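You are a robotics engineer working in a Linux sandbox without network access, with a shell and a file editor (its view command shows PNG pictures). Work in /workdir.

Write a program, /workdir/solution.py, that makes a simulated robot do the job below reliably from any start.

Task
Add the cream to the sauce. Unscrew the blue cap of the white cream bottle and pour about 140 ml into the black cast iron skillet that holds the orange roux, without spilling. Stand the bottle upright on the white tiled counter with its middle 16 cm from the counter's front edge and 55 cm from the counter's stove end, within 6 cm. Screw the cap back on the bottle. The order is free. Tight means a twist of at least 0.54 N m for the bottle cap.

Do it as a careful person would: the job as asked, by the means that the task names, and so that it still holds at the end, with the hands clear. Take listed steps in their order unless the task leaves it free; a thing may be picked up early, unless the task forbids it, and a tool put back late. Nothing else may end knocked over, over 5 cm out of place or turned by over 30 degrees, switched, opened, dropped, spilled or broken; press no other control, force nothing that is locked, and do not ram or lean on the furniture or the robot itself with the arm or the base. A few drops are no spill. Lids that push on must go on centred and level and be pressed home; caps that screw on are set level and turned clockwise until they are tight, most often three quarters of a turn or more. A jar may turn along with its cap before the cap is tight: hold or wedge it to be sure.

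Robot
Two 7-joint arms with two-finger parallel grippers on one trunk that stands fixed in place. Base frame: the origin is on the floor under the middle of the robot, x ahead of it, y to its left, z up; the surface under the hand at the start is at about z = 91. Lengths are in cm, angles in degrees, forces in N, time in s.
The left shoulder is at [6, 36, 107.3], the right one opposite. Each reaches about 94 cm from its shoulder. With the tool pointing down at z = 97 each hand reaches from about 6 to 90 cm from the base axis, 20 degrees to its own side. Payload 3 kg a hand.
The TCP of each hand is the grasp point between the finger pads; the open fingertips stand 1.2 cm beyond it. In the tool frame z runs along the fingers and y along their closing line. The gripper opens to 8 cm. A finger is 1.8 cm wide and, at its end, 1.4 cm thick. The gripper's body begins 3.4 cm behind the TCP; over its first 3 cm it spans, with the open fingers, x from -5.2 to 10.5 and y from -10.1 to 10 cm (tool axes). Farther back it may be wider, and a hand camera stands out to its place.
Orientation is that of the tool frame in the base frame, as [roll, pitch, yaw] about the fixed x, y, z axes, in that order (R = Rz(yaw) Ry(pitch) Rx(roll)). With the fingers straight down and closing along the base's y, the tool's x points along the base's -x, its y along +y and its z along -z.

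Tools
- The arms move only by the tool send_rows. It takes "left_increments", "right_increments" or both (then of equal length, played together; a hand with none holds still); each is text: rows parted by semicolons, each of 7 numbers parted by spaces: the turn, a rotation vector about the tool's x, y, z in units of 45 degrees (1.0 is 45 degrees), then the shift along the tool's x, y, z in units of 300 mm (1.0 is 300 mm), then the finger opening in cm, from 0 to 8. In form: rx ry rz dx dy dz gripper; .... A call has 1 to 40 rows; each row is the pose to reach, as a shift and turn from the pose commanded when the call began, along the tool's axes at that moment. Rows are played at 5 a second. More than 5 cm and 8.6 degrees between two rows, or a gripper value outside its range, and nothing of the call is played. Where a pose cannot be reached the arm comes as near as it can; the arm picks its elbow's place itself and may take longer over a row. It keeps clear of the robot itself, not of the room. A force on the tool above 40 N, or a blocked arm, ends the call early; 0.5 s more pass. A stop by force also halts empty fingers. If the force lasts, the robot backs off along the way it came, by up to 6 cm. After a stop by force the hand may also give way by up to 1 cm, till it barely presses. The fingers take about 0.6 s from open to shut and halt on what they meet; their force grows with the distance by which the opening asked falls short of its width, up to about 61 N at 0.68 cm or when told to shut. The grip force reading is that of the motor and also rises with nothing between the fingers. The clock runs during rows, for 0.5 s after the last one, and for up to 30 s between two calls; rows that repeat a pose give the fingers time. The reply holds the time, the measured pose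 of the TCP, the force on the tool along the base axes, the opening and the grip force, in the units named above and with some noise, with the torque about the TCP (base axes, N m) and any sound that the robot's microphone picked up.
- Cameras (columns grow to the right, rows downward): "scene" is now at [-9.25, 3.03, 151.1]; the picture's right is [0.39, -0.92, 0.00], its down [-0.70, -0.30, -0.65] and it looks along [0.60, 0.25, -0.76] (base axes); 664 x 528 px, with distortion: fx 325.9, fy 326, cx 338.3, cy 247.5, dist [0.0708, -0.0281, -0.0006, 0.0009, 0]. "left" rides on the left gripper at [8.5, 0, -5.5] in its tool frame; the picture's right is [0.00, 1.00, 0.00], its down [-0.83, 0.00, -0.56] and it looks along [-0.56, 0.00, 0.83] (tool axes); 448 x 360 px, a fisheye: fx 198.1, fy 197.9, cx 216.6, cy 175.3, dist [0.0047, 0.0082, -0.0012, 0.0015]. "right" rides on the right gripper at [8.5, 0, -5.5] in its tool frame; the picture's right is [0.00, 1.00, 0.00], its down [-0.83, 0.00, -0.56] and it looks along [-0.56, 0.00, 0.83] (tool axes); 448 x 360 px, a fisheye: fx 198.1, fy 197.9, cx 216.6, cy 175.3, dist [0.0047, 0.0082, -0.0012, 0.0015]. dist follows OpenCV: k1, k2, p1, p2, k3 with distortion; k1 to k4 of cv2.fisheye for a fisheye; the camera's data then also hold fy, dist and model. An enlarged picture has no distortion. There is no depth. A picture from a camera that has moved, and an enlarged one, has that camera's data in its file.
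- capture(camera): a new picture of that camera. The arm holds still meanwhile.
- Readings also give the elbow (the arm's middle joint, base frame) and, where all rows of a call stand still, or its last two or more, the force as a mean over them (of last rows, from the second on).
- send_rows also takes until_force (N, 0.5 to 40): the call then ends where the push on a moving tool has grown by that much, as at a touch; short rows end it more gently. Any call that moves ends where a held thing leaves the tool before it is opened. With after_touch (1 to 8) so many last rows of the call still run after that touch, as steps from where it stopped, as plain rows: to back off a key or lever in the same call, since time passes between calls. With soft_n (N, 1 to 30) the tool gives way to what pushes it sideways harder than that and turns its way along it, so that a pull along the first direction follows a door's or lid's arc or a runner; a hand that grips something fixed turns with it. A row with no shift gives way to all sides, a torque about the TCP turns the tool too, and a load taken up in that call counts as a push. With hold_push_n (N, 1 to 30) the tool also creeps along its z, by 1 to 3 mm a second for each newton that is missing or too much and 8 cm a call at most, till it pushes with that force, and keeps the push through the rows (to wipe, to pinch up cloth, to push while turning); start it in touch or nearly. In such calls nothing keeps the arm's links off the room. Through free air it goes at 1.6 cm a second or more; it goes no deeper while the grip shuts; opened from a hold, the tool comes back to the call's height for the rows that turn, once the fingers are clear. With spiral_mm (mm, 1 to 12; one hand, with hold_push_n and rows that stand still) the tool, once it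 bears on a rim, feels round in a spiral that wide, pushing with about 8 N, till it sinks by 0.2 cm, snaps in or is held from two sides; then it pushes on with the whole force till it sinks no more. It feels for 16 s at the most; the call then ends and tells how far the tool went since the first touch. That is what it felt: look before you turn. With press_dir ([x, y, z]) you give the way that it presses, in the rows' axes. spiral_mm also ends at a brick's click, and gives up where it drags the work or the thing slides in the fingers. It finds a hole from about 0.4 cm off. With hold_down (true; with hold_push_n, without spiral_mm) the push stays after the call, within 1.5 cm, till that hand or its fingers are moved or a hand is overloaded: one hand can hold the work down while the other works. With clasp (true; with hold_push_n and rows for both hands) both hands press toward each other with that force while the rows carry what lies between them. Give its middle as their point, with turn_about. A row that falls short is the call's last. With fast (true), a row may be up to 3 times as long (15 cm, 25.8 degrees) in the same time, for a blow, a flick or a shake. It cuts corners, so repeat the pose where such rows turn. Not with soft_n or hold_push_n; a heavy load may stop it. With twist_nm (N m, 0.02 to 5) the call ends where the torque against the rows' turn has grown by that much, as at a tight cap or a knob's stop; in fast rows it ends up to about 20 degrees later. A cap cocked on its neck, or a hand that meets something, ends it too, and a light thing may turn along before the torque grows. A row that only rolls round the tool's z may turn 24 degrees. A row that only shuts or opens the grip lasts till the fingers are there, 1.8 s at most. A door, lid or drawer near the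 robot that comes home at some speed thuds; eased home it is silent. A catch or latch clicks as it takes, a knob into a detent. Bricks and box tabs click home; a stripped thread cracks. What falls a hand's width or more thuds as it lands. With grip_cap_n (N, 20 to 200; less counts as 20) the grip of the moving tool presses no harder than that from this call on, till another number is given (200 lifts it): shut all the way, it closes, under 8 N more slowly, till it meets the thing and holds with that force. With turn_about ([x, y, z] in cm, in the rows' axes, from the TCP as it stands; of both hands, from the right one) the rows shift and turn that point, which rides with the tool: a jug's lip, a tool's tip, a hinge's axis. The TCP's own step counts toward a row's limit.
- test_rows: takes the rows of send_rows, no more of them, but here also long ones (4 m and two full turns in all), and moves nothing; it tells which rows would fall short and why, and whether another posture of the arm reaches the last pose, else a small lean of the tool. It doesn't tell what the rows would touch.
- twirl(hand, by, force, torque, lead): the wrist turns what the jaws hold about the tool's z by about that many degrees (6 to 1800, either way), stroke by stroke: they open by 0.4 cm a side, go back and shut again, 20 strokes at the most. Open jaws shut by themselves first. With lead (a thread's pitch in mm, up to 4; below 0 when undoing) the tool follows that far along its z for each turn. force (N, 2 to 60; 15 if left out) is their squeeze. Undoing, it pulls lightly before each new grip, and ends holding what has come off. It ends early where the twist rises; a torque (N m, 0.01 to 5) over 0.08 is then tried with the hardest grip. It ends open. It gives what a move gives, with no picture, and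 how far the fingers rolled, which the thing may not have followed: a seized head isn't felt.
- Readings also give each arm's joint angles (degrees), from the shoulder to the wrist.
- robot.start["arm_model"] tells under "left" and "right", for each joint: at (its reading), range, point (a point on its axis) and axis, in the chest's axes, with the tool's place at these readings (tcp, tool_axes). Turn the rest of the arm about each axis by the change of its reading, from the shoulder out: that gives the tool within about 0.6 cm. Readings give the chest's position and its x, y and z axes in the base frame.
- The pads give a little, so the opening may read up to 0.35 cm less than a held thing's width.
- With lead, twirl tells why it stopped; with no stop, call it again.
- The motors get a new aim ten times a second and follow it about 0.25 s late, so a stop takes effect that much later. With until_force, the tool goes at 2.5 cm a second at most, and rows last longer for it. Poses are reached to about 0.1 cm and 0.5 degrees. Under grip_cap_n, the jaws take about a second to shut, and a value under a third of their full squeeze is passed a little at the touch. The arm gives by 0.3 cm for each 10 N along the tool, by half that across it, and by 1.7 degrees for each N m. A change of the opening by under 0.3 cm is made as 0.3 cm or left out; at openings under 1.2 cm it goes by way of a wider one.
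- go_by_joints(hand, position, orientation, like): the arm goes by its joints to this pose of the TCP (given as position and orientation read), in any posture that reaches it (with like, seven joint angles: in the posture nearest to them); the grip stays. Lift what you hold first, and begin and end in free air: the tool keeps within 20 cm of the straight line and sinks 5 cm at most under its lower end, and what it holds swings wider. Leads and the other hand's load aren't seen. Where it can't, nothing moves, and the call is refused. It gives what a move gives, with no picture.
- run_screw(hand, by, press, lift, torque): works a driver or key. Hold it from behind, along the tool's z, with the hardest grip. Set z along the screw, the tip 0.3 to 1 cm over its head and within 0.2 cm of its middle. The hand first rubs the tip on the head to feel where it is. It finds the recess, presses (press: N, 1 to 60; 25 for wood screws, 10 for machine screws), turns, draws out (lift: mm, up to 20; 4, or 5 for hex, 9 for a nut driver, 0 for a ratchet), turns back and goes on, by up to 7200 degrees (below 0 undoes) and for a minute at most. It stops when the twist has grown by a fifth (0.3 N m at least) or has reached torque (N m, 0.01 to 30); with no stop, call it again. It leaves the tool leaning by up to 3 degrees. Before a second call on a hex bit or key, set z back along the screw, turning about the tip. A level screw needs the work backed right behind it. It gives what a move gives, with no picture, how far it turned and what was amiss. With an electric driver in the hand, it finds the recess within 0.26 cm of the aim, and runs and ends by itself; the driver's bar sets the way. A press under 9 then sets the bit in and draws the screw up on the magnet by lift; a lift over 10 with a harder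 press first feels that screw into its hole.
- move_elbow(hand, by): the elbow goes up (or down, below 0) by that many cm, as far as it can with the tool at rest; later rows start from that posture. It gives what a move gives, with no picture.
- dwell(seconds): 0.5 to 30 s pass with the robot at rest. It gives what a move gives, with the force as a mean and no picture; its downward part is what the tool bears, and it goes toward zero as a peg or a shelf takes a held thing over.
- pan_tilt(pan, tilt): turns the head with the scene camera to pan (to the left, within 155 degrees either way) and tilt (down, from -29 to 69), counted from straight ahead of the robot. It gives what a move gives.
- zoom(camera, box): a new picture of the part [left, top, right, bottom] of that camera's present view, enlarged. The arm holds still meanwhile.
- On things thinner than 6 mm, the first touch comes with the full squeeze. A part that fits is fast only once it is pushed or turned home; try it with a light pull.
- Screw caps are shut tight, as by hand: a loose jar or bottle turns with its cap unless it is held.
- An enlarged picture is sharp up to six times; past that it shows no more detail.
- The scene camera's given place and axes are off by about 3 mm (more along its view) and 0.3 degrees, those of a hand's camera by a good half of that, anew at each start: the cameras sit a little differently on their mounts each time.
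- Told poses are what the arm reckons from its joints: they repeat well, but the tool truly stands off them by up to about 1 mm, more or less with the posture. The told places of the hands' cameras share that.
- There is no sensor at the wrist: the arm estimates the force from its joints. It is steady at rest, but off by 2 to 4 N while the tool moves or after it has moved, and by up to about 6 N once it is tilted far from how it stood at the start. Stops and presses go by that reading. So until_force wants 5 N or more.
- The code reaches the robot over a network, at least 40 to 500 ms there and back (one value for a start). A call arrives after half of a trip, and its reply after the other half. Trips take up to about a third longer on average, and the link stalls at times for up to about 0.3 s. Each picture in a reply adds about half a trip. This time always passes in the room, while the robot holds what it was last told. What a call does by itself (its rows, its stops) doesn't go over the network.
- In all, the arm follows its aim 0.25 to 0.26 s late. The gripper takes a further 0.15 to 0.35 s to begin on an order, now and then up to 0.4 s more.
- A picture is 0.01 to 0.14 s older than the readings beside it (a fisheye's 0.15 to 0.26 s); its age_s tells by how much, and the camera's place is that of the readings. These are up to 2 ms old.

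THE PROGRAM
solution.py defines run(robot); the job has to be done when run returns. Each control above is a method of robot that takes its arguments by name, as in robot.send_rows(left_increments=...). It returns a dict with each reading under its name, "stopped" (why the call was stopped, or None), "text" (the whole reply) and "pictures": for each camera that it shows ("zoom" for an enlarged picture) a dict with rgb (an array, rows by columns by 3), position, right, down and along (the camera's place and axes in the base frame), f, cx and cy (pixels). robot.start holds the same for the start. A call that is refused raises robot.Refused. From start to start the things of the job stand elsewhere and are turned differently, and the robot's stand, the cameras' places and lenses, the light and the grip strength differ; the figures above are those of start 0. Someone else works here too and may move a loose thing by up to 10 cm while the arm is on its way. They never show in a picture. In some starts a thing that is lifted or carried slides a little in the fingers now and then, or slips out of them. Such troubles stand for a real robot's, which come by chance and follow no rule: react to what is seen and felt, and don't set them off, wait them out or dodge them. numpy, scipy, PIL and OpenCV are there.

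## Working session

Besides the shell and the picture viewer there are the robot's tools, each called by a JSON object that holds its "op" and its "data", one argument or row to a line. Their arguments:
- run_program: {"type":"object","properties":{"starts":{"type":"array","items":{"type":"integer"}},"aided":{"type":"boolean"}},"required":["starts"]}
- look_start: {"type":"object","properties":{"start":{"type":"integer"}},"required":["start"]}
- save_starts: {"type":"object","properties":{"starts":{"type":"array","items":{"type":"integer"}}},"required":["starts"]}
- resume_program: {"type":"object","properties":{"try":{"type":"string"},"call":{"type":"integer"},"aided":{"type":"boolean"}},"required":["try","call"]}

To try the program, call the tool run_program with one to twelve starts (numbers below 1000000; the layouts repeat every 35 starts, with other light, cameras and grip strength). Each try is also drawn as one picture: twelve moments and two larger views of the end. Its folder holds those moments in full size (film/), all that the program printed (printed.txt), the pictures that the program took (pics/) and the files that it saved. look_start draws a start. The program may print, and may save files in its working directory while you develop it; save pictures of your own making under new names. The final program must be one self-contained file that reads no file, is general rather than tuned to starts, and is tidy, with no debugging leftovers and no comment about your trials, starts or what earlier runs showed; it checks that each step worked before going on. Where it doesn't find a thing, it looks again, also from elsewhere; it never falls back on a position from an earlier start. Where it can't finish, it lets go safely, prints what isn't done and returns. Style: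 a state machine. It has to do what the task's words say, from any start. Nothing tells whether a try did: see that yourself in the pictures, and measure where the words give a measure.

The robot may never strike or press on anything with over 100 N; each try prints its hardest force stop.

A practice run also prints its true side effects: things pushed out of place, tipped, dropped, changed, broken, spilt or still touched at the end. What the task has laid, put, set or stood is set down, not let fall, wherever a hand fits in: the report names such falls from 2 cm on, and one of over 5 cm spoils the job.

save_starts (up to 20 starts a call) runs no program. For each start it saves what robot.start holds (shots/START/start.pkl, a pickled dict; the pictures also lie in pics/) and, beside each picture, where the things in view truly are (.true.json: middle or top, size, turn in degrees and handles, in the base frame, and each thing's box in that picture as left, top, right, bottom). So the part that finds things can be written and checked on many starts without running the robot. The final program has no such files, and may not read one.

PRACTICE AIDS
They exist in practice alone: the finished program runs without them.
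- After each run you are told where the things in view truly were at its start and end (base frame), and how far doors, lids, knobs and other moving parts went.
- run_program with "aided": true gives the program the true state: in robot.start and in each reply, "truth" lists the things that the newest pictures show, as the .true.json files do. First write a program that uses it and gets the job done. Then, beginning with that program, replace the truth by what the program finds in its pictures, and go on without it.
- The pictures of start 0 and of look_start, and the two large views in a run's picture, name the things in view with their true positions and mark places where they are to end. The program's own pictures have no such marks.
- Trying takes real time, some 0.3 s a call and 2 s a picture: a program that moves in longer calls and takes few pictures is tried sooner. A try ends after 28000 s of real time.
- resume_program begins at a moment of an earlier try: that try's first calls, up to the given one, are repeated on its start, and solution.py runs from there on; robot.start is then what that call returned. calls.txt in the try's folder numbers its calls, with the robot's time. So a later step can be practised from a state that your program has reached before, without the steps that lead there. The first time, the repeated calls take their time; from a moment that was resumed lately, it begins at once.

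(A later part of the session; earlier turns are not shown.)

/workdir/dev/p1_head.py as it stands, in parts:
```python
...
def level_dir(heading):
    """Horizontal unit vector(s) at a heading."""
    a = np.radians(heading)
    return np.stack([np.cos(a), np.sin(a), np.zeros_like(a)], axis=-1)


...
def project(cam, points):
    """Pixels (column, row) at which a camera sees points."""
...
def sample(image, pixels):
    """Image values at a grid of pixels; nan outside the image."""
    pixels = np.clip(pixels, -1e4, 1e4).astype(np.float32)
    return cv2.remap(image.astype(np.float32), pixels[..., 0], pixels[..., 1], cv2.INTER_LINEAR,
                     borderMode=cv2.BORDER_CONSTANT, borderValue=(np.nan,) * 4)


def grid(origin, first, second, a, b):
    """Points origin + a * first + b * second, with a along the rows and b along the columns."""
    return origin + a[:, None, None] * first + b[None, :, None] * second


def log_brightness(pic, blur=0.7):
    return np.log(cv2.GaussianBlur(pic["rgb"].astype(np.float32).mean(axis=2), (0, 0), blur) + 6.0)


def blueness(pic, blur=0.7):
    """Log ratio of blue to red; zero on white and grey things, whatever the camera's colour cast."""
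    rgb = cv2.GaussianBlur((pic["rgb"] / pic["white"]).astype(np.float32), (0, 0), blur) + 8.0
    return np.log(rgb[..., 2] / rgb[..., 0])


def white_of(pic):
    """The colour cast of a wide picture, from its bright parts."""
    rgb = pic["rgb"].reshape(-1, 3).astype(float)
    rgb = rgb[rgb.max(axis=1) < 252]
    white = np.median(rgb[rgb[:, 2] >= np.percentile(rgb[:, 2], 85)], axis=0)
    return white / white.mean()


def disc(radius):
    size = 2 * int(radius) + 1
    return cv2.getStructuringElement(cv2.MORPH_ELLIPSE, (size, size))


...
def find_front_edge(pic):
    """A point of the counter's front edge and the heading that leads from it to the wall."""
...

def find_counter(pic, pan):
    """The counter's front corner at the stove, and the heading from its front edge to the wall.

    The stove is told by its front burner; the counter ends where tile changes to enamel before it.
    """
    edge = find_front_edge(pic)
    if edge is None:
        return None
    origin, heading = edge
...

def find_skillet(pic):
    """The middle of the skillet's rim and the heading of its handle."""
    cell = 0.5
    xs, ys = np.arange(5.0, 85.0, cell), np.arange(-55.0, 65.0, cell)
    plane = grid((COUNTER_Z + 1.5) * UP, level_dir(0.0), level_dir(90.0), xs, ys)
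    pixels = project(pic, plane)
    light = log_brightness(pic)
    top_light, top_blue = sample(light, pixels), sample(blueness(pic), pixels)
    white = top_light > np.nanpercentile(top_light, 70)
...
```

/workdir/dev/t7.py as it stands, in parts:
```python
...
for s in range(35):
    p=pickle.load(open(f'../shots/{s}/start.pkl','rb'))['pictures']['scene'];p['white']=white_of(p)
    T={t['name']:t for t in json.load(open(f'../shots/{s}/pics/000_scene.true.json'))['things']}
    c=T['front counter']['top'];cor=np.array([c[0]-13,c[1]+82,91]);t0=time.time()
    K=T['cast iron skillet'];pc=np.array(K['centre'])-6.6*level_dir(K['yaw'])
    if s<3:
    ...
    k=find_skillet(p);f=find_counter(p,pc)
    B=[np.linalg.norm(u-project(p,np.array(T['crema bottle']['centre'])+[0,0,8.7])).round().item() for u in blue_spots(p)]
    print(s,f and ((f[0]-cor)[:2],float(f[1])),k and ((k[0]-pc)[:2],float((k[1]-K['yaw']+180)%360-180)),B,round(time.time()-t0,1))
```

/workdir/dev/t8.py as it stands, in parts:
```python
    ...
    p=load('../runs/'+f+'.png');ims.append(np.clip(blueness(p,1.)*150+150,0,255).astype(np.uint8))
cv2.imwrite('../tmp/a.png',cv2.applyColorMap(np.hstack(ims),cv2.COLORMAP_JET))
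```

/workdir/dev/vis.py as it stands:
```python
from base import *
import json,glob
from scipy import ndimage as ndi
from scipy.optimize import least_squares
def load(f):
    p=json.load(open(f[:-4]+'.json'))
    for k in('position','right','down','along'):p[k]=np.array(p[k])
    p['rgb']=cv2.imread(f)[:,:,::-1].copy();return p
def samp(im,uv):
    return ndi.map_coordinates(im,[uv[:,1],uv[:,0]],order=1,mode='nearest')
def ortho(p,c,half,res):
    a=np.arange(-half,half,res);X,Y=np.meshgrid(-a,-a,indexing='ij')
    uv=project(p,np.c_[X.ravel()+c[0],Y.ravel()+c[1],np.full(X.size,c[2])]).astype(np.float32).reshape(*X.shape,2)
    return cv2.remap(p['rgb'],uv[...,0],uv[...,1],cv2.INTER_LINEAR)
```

```bash
cd /workdir/dev; cat > t9.py <<'E'
from p1_head import *
import pickle,json
from vis import ortho
ims=[]
for s in range(35):
    st=pickle.load(open(f'../shots/{s}/start.pkl','rb'));p=st['pictures']['scene']
    T={t['name']:t for t in json.load(open(f'../shots/{s}/pics/000_scene.true.json'))['things']}
    c=T['front counter']['top'];cor=np.array([c[0]-13,c[1]+82,91])
    im=ortho(p,cor+[28,5,0],38,.34).copy()
    cv2.putText(im,'%d %d,%d'%(s,cor[0],cor[1]),(3,14),0,.45,(0,255,0),1)
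    ims.append(im)
    print(s,cor[:2],st['head pan, tilt'],T['cast iron skillet']['centre'],T['cast iron skillet']['yaw'],T['crema bottle']['centre'])
cv2.imwrite('../tmp/a.png',np.vstack([np.hstack(ims[i:i+7]) for i in range(0,35,7)])[:,:,::-1])
E
python3 t9.py
```

```text
0 [17. 45.] [23.0, 49.3] [29.3, 20.7, 93.5] 98.0 [87.7, 2.1, 101.2]
1 [22. 40.] [19.0, 46.1] [32.7, 18.2, 93.5] 91.0 [92.6, -2.9, 101.2]
2 [22. 40.] [10.9, 40.9] [34.5, 12.4, 93.5] 88.0 [92.6, -2.9, 101.2]
3 [17. 45.] [22.1, 47.9] [29.5, 15.9, 93.5] -83.0 [87.6, 2.1, 101.2]
4 [22. 35.] [0.9, 44.7] [33.9, 9.3, 93.5] 92.0 [92.6, -7.9, 101.2]
5 [22. 40.] [4.2, 39.8] [35.9, 11.7, 93.5] -92.0 [92.6, -2.9, 101.2]
6 [22. 50.] [18.3, 45.9] [33.3, 20.8, 93.5] 85.0 [92.6, 7.1, 101.2]
7 [22. 45.] [11.6, 48.2] [35.6, 25.7, 93.5] 94.0 [92.6, 2.1, 101.2]
8 [22. 40.] [22.7, 49.9] [31.1, 14.1, 93.5] 89.0 [92.6, -2.9, 101.2]
9 [17. 45.] [24.8, 48.0] [26.8, 16.5, 93.5] 89.0 [87.6, 2.1, 101.2]
10 [22. 40.] [13.7, 47.0] [32.5, 18.1, 93.5] 86.0 [92.6, -2.9, 101.2]
11 [22. 40.] [16.2, 42.7] [33.4, 19.0, 93.5] 88.0 [92.6, -2.9, 101.2]
12 [22. 40.] [5.8, 43.9] [32.8, 12.6, 93.5] -88.0 [92.6, -2.9, 101.2]
13 [22. 35.] [14.6, 48.5] [34.6, 15.9, 93.5] 96.0 [92.6, -7.9, 101.2]
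14 [22. 40.] [20.3, 45.9] [34.2, 21.7, 93.5] 96.0 [92.6, -2.9, 101.2]
15 [22. 35.] [8.8, 43.8] [34.7, 15.6, 93.5] 98.0 [92.6, -7.9, 101.2]
16 [22. 40.] [16.0, 45.3] [33.2, 13.0, 93.5] 95.0 [92.6, -2.9, 101.2]
17 [22. 35.] [12.5, 48.8] [35.4, 6.6, 93.5] 89.0 [92.6, -7.9, 101.2]
18 [22. 40.] [20.8, 50.4] [32.6, 12.0, 93.5] 83.0 [92.6, -2.9, 101.2]
19 [22. 40.] [17.1, 49.5] [35.0, 21.2, 93.5] 94.0 [92.6, -2.9, 101.2]
20 [22. 40.] [21.4, 49.0] [32.0, 13.5, 93.5] 87.0 [92.6, -2.9, 101.2]
21 [22. 40.] [12.5, 44.2] [35.5, 11.1, 93.5] -93.0 [92.6, -2.9, 101.2]
22 [22. 45.] [26.7, 48.5] [35.3, 20.6, 93.5] -88.0 [92.7, 2.1, 101.2]
23 [22. 35.] [11.2, 49.1] [36.5, 13.4, 93.5] 90.0 [92.6, -7.9, 101.2]
24 [22. 40.] [11.1, 41.0] [36.1, 22.7, 93.5] 87.0 [92.6, -2.9, 101.2]
25 [22. 40.] [19.5, 46.1] [32.0, 19.7, 93.5] 94.0 [92.6, -2.9, 101.2]
26 [22. 30.] [3.9, 41.9] [36.5, 8.4, 93.5] 90.0 [92.6, -12.9, 101.2]
27 [22. 40.] [5.5, 38.6] [36.5, 18.4, 93.5] 90.0 [92.6, -2.9, 101.2]
28 [22. 40.] [17.2, 48.8] [36.5, 18.4, 93.5] 90.0 [92.6, -2.9, 101.2]
29 [22. 40.] [16.9, 45.4] [36.5, 18.4, 93.5] 90.0 [92.6, -2.9, 101.2]
30 [22. 40.] [14.1, 41.4] [36.5, 18.4, 93.5] 90.0 [92.6, -2.9, 101.2]
31 [22. 40.] [19.1, 48.0] [36.5, 18.4, 93.5] 90.0 [92.6, -2.9, 101.2]
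32 [22. 30.] [7.0, 38.8] [36.5, 8.4, 93.5] 90.0 [92.6, -12.9, 101.2]
33 [22. 40.] [19.8, 43.0] [36.5, 18.4, 93.5] 90.0 [92.6, -2.9, 101.2]
34 [22. 40.] [7.8, 41.5] [36.5, 18.4, 93.5] 90.0 [92.6, -2.9, 101.2]
```

View /workdir/tmp/a.png

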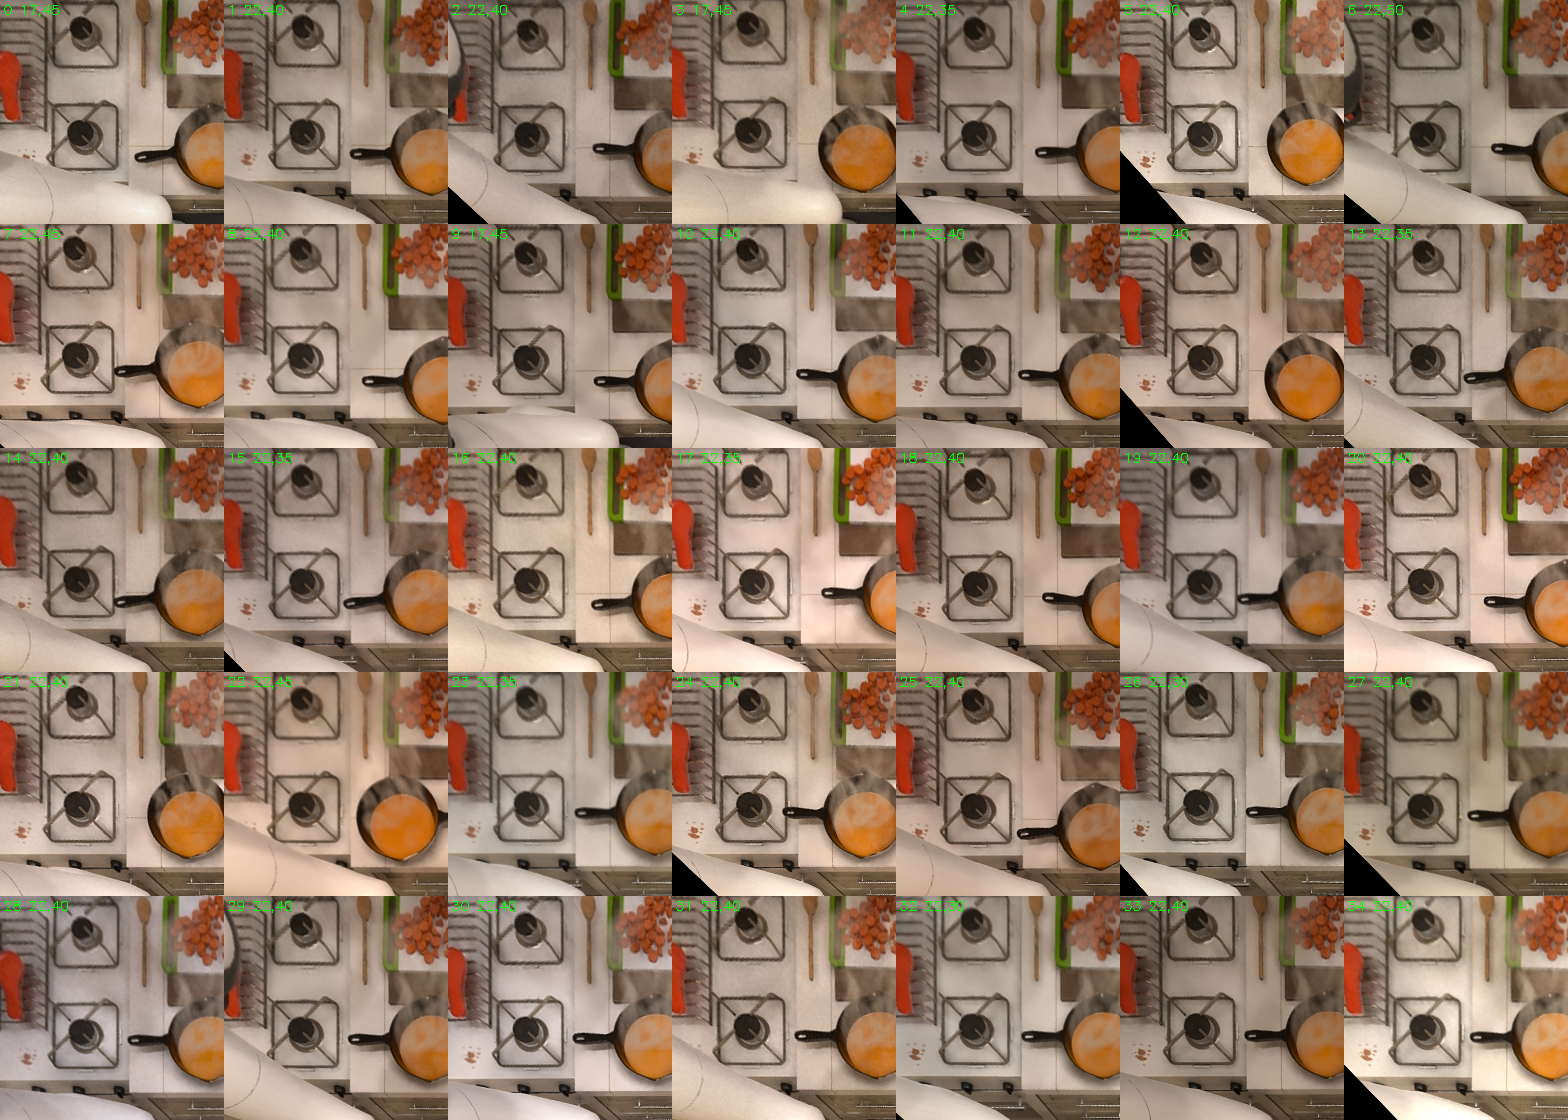

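```bash
cd /workdir/dev; python3 - <<'E'
s=open('p1_head.py').read()
a=s.index('def find_counter');b=s.index('def find_skillet')
s=s[:a]+'''def find_counter(pic):
    """The counter's front corner at the stove, and the heading from its front edge to the wall.

    The stove is told by its pair of burners; the counter ends where tile changes to enamel before them.
    """
    edge = find_front_edge(pic)
    if edge is None:
        return None
    origin, heading = edge
    inward, leftward = level_dir(heading), level_dir(heading + 90)
    cell = 0.25
    depths, across = np.arange(5.0, 70.0, cell), np.arange(-15.0, 95.0, cell)
    pixels = project(pic, grid(origin, inward, leftward, depths, across))
    light, blue = sample(log_brightness(pic), pixels), sample(blueness(pic), pixels)

    filled = np.nan_to_num(light, nan=np.nanmedian(light))
    core = cv2.dilate(cv2.GaussianBlur(filled, (0, 0), 1.0 / cell), disc(2.0 / cell))
    around = [ndimage.shift(filled, 8.5 / cell * level_dir(h)[:2], order=0, mode="nearest") for h in range(0, 360, 20)]
    burner = np.percentile(around, 35, axis=0) - core
    front, back = (burner[np.abs(depths - depth) < 8].max(axis=0) for depth in (20, 54))
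    pair = front + ndimage.maximum_filter1d(back, int(5 / cell))
    if min(front[pair.argmax()], pair.max() - front[pair.argmax()]) < 0.3:
        return None

    tile = (light - 3 * blue)[depths < 55]
    step = np.median(np.nan_to_num(tile[:, :-6] - tile[:, 6:]), axis=0)
    places = across[3:-3]
    step[np.abs(across[pair.argmax()] - 16 - places) > 2.5] = 0
    DBG.append((front[pair.argmax()].round(2).item(), pair.max().round(2).item(), step.max().round(2).item(), (across[pair.argmax()]-places[step.argmax()]).item()))
    if step.max() < 0.03:
        return None
    return origin + places[step.argmax()] * leftward, heading


DBG=[]
'''+s[b:]
open('p1_head.py','w').write(s)
E
cat > t7.py <<'E'
from p1_head import *
import p1_head
import pickle,json,time
np.set_printoptions(precision=2,suppress=True,linewidth=200)
for s in range(35):
    p=pickle.load(open(f'../shots/{s}/start.pkl','rb'))['pictures']['scene'];p['white']=white_of(p)
    T={t['name']:t for t in json.load(open(f'../shots/{s}/pics/000_scene.true.json'))['things']}
    c=T['front counter']['top'];cor=np.array([c[0]-13,c[1]+82,91]);t0=time.time()
    f=find_counter(p)
    print(s,f and ((f[0]-cor)[:2],float(f[1]),(f[0]+16*level_dir(f[1])-55*level_dir(f[1]+90)-cor-[16,-55,0])[:2]),getattr(p1_head,'DBG',[0])[-1:])
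E
python3 t7.py
```

```text
0 (array([-0.63, -1.11]), 0.5, array([-0.15, -0.96])) [(1.2300000190734863, 2.259999990463257, 0.1599999964237213, 16.0)]
1 (array([-2.07, -1.78]), 2.0, array([-0.16, -1.19])) [(1.159999966621399, 2.130000114440918, 0.10999999940395355, 18.0)]
2 (array([-0.75, -0.5 ]), 0.0, array([-0.75, -0.5 ])) [(1.2000000476837158, 2.0899999141693115, 0.1599999964237213, 17.0)]
3 (array([-0.53, -0.21]), 1.0, array([0.43, 0.08])) [(1.2799999713897705, 2.240000009536743, 0.15000000596046448, 16.5)]
4 (array([-0.55, -0.56]), 0.5, array([-0.07, -0.42])) [(1.2200000286102295, 2.2899999618530273, 0.14000000059604645, 17.5)]
5 (array([-0.68, -1.12]), 1.0, array([ 0.28, -0.83])) [(1.149999976158142, 2.180000066757202, 0.15000000596046448, 17.0)]
6 (array([-1.78, -0.7 ]), 1.5, array([-0.35, -0.27])) [(1.190000057220459, 2.0999999046325684, 0.1599999964237213, 15.25)]
7 (array([0.1 , 0.44]), 0.5, array([0.58, 0.59])) [(1.1799999475479126, 2.2200000286102295, 0.14000000059604645, 15.75)]
8 (array([-0.35, -0.06]), 0.5, array([0.13, 0.08])) [(1.1799999475479126, 2.190000057220459, 0.14000000059604645, 17.0)]
9 (array([-0.77, -0.46]), 1.0, array([ 0.18, -0.17])) [(1.149999976158142, 2.1500000953674316, 0.14000000059604645, 15.0)]
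10 (array([-0.35,  0.19]), 0.5, array([0.13, 0.33])) [(1.2400000095367432, 2.319999933242798, 0.14000000059604645, 17.25)]
11 (array([-2.35, -1.04]), 2.0, array([-0.44, -0.45])) [(1.2000000476837158, 2.259999990463257, 0.11999999731779099, 17.25)]
12 (array([ 0.69, -0.39]), -1.0, array([-0.27, -0.66])) [(1.2000000476837158, 2.2200000286102295, 0.14000000059604645, 17.25)]
13 (array([-0.8 , -0.81]), 0.5, array([-0.32, -0.67])) [(1.2000000476837158, 2.259999990463257, 0.17000000178813934, 17.75)]
14 (array([-0.44, -0.12]), 1.0, array([0.51, 0.17])) [(1.25, 2.319999933242798, 0.14000000059604645, 17.0)]
15 (array([-0.55, -0.31]), 0.5, array([-0.07, -0.17])) [(1.190000057220459, 2.2200000286102295, 0.15000000596046448, 17.0)]
16 (array([-2.15, -1.85]), 2.5, array([ 0.24, -1.1 ])) [(1.2000000476837158, 2.2100000381469727, 0.12999999523162842, 17.5)]
17 (array([-0.55, -1.06]), 0.5, array([-0.07, -0.92])) [(1.1799999475479126, 2.240000009536743, 0.1599999964237213, 17.5)]
18 (array([-0.59, -0.56]), 0.5, array([-0.11, -0.42])) [(1.25, 2.240000009536743, 0.15000000596046448, 16.75)]
19 (array([-0.84, -0.81]), 0.5, array([-0.36, -0.67])) [(1.2000000476837158, 2.180000066757202, 0.14000000059604645, 17.0)]
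20 (array([-0.69, -0.37]), 1.0, array([ 0.27, -0.08])) [(1.2200000286102295, 2.369999885559082, 0.17000000178813934, 17.0)]
21 (array([-0.35, -0.06]), 0.5, array([0.13, 0.08])) [(1.1699999570846558, 2.2100000381469727, 0.14000000059604645, 16.75)]
22 (array([-0.64, -0.31]), 0.5, array([-0.16, -0.17])) [(1.159999966621399, 2.200000047683716, 0.14000000059604645, 17.5)]
23 (array([ 0.25, -0.25]), 0.0, array([ 0.25, -0.25])) [(1.159999966621399, 2.109999895095825, 0.15000000596046448, 16.75)]
24 (array([-0.1 , -0.06]), 0.5, array([0.38, 0.08])) [(1.2400000095367432, 2.299999952316284, 0.1599999964237213, 17.25)]
25 (array([-0.6 , -0.06]), 0.5, array([-0.12,  0.08])) [(1.2200000286102295, 2.2300000190734863, 0.12999999523162842, 17.0)]
26 (array([0.5 , 0.25]), 0.0, array([0.5 , 0.25])) [(1.309999942779541, 2.4000000953674316, 0.17000000178813934, 17.0)]
27 (array([-0.85, -0.06]), 0.5, array([-0.37,  0.08])) [(1.2200000286102295, 2.2200000286102295, 0.14000000059604645, 17.25)]
28 (array([-0.84, -1.31]), 0.5, array([-0.36, -1.17])) [(1.2200000286102295, 2.200000047683716, 0.15000000596046448, 17.25)]
29 (array([-0.85, -0.06]), 0.5, array([-0.37,  0.08])) [(1.2100000381469727, 2.1700000762939453, 0.14000000059604645, 17.0)]
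30 (array([-0.68, -0.62]), 1.0, array([ 0.27, -0.33])) [(1.2000000476837158, 2.1700000762939453, 0.14000000059604645, 17.25)]
31 (array([0.25, 0.75]), 0.0, array([0.25, 0.75])) [(1.159999966621399, 2.140000104904175, 0.15000000596046448, 17.25)]
32 (array([0.5 , 0.25]), 0.0, array([0.5 , 0.25])) [(1.2799999713897705, 2.4100000858306885, 0.1899999976158142, 17.25)]
33 (array([ 0.4 , -0.05]), 0.5, array([0.88, 0.09])) [(1.190000057220459, 2.200000047683716, 0.12999999523162842, 17.5)]
34 (array([-0.25, -0.75]), 0.0, array([-0.25, -0.75])) [(1.159999966621399, 2.0799999237060547, 0.15000000596046448, 17.25)]
```

```bash
cd /workdir/dev; python3 - <<'E'
s=open('p1_head.py').read()
import re
s=re.sub(r"    DBG.append.*\n","",s).replace("DBG=[]\n","").replace("- 16 - places) > 2.5","- 16.5 - places) > 3")
open('p1_head.py','w').write(s)
E
cat ../runs/005_start0/calls.txt | cut -c1-150 | head -50; cat ../runs/005_start0/printed.txt | cut -c1-260 | head -70; ls ../runs/005_start0/pics | head -40; cat ../runs/005_start0/pics/*zoom.json | head -5; python3 -c "
import pickle;s=pickle.load(open('../shots/0/start.pkl','rb'));print(s.keys());print({k:(type(v),getattr(v,'shape',v)) for k,v in s['pictures']['left'].items()});print(s['arm_model']['left']['range'],s['arm_model']['right']['range'],s['arm_model']['left']['point'])"
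```

```text
1 1.4 s pan_tilt
2 7.3 s send_rows
3 10.3 s send_rows
4 10.5 s capture
5 10.8 s capture
6 12.0 s send_rows
7 12.2 s capture
8 13.8 s send_rows
9 13.9 s capture
10 14.2 s zoom
11 16.3 s send_rows
12 18.0 s send_rows
13 18.2 s capture
14 21.8 s send_rows
15 22.0 s capture
16 25.8 s send_rows
17 26.0 s capture
18 27.6 s send_rows
19 30.0 s send_rows
20 31.5 s send_rows
21 31.7 s capture
22 33.1 s send_rows
23 33.3 s capture
24 33.6 s zoom
25 35.2 s send_rows
26 35.4 s capture
27 39.0 s send_rows
28 39.2 s capture
29 41.3 s send_rows
30 41.5 s capture
31 45.3 s send_rows
32 45.5 s capture
33 47.5 s send_rows
34 47.7 s capture
35 48.0 s capture
36 84.8 s twirl
37 84.9 s capture
38 87.5 s send_rows
39 87.7 s capture
40 87.9 s capture
41 88.2 s zoom
42 89.8 s send_rows
43 90.0 s capture
44 92.4 s send_rows
45 92.6 s zoom
dict_keys(['stopped', 'text', 't', 'left_position', 'left_orientation', 'left_contact_force', 'left_mean force', 'left_torque', 'left_width', 'left_grasp_force', 'left_joint angles', 'left_elbow', 'right_position', 'right_orientation', 'right_contact_force', '
{'name': 'bottle cap', 'centre': [31.3, -10.4, 108.7], 'size': [4.8, 4.8, 1.5], 'yaw': -25.0, 'tilt': 0, 'foot_top_z': [107.9, 109.4]}
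pre t 45.3 left [31.21, -10.37, 116.57] [179.9, 0.0, 180.0] F [0.1, 2.5, 1.3] T [0.04, 0.05, -0.05] w 7.99 0.0 q [22.8, -7.8, 36.5, 111.7, 4.7, 74.8, 57.8]
at t 47.5 left [31.28, -10.6, 109.42] [-178.6, 0.4, 179.9] F [-3.0, -0.1, 16.1] T [-0.36, -0.15, -0.07] w 7.99 0.0 q [23.2, -5.9, 37.1, 120.9, 4.4, 62.5, 58.1]
STOPPED twirl it has come off its thread and is still held
  [ twirl ] ['fingers rolled: -400.0', 'strokes: 3', 'stopped: it has come off its thread and is still held']
t: 84.8
left_position: [31.17, -10.38, 110.19]
left_orientation: [180.0, 0.2, -140.6]
left_contact_force: [-1.9, -0.5, -1.5]
left_torque: [0.16, -0.15, 0.18]
left_width: 4.66
left_grasp_force: 28.3
left_joint angles: [23.4, -5.9, 37.0, 119.3, 3.6, 65.5, 98.2]
left_elbow: [7.11, 30.11, 139.41]
right_position: [31.32, -10.93, 98.95]
right_orientation: [-120.5, -90.0, 40.4]
right_contact_force: [-0.9, 3.8, -1.1]
right_torque: [0.1, -0.37, -0.11]
right_width: 7.34
right_grasp_force: 60.9
right_joint angles: [12.9, -7.6, -3.8, 165.7, 89.1, 89.7, 22.0]
right_elbow: [9.99, -35.59, 139.69]
chest position: [-0.0, 0.0, 107.3]
chest axes: [[1.0, 0.0, 0.0], [0.0, 1.0, 0.0], [0.0, 0.0, 1.0]]
head pan, tilt: [0.1, 45.0]
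fingers rolled: -400.0
strokes: 3
stopped: it has come off its thread and is still held
tw t 84.8 left [31.17, -10.38, 110.19] [180.0, 0.2, -140.6] F [-1.9, -0.5, -1.5] T [0.16, -0.15, 0.18] w 4.66 28.3 q [23.4, -5.9, 37.0, 119.3, 3.6, 65.5, 98.2]
tw t 84.8 right [31.32, -10.93, 98.95] [-120.5, -90.0, 40.4] F [-0.9, 3.8, -1.1] T [0.1, -0.37, -0.11] w 7.34 60.9 q [12.9, -7.6, -3.8, 165.7, 89.1, 89.7, 22.0]
{'name': 'bottle cap', 'centre': [31.2, -10.4, 109.6], 'size': [4.8, 4.8, 1.5], 'yaw': 13.0, 'tilt': 0, 'foot_top_z': [108.8, 110.3]} {'name': 'crema bottle', 'centre': [31.2, -10.4, 100.1], 'size': [7.5, 7.5, 18.1], 'yaw': -25.0, 'tilt': 0, 'foot_top_z': [91.
up t 87.5 left [31.23, -10.32, 114.21] [-180.0, 0.2, -140.5] F [0.5, 1.9, -0.7] T [0.06, 0.29, -0.04] w 4.66 30.6 q [23.2, -7.3, 36.5, 114.7, 4.4, 71.3, 97.6]
{'name': 'bottle cap', 'centre': [31.2, -10.4, 113.6], 'size': [4.8, 4.8, 1.5], 'yaw': 13.0, 'tilt': 0, 'foot_top_z': [112.8, 114.3]} {'name': 'crema bottle', 'centre': [31.2, -10.4, 100.1], 'size': [7.5, 7.5, 18.1], 'yaw': -25.0, 'tilt': 0, 'foot_top_z': [91.
up t 89.8 left [39.17, -10.41, 122.18] [-180.0, 0.2, -140.5] F [-1.6, 0.1, 1.8] T [0.15, 0.05, 0.07] w 4.66 30.1 q [20.9, 2.2, 34.4, 94.1, -1.5, 84.2, 94.9]
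up t 92.4 left [49.15, 9.68, 122.25] [-180.0, 0.2, -140.5] F [0.3, 0.0, 1.0] T [0.09, 0.12, 0.09] w 4.66 29.6 q [9.9, -10.7, 19.5, 107.6, 3.4, 82.5, 68.0]
037_scene.json
037_scene.png
039_left.json
039_left.png
042_left.json
042_left.png
043_scene.json
043_scene.png
046_right.json
046_right.png
048_left.json
048_left.png
049_right.json
049_right.png
050_zoom.json
050_zoom.png
053_left.json
053_left.png
055_zoom.json
055_zoom.png
{"position": [-8.27, 0.01, 151.7], "right": [0.0015, -1.0, 0.0], "down": [-0.7068, -0.0011, -0.7074], "along": [0.7074, 0.0011, -0.7068], "f": 1527.3, "cx": 64.9, "cy": 198.7, "age_s": 0.031}{"position": [-8.27, 0.01, 151.7], "right": [0.0016, -1.0, 0.0], "down": [-0.7068, -0.0011, -0.7074], "along": [0.7074, 0.0011, -0.7068], "f": 1942.3, "cx": -9.0, "cy": 181.4, "age_s": 0.032}dict_keys(['stopped', 'text', 't', 'left_position', 'left_orientation', 'left_contact_force', 'left_torque', 'left_width', 'left_grasp_force', 'left_joint angles', 'left_elbow', 'right_position', 'right_orientation', 'right_contact_force', 'right_torque', 'right_width', 'right_grasp_force', 'right_joint angles', 'right_elbow', 'chest position', 'chest axes', 'head pan, tilt', 'pictures', 'arm_model'])
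{'position': (<class 'numpy.ndarray'>, (3,)), 'right': (<class 'numpy.ndarray'>, (3,)), 'down': (<class 'numpy.ndarray'>, (3,)), 'along': (<class 'numpy.ndarray'>, (3,)), 'f': (<class 'float'>, 198.1), 'cx': (<class 'float'>, 216.6), 'cy': (<class 'float'>, 175.3), 'fy': (<class 'float'>, 197.9), 'dist': (<class 'numpy.ndarray'>, (4,)), 'model': (<class 'str'>, 'fisheye'), 'age_s': (<class 'float'>, 0.22), 'rgb': (<class 'numpy.ndarray'>, (360, 448, 3))}
[[-164.0, 164.0], [-99.0, 99.0], [-164.0, 164.0], [6.0, 174.0], [-164.0, 164.0], [-33.0, 179.0], [-209.0, 119.0]] [[-164.0, 164.0], [-99.0, 99.0], [-164.0, 164.0], [6.0, 174.0], [-164.0, 164.0], [-33.0, 179.0], [-209.0, 119.0]] [[6.0, 36.0, 0.0], [6.0, 36.0, 0.0], [-1.61, 36.99, 30.65], [6.2, 35.24, 32.65], [43.7, 26.89, 40.83], [43.7, 26.89, 40.83], [52.29, 25.02, 30.12]]
```

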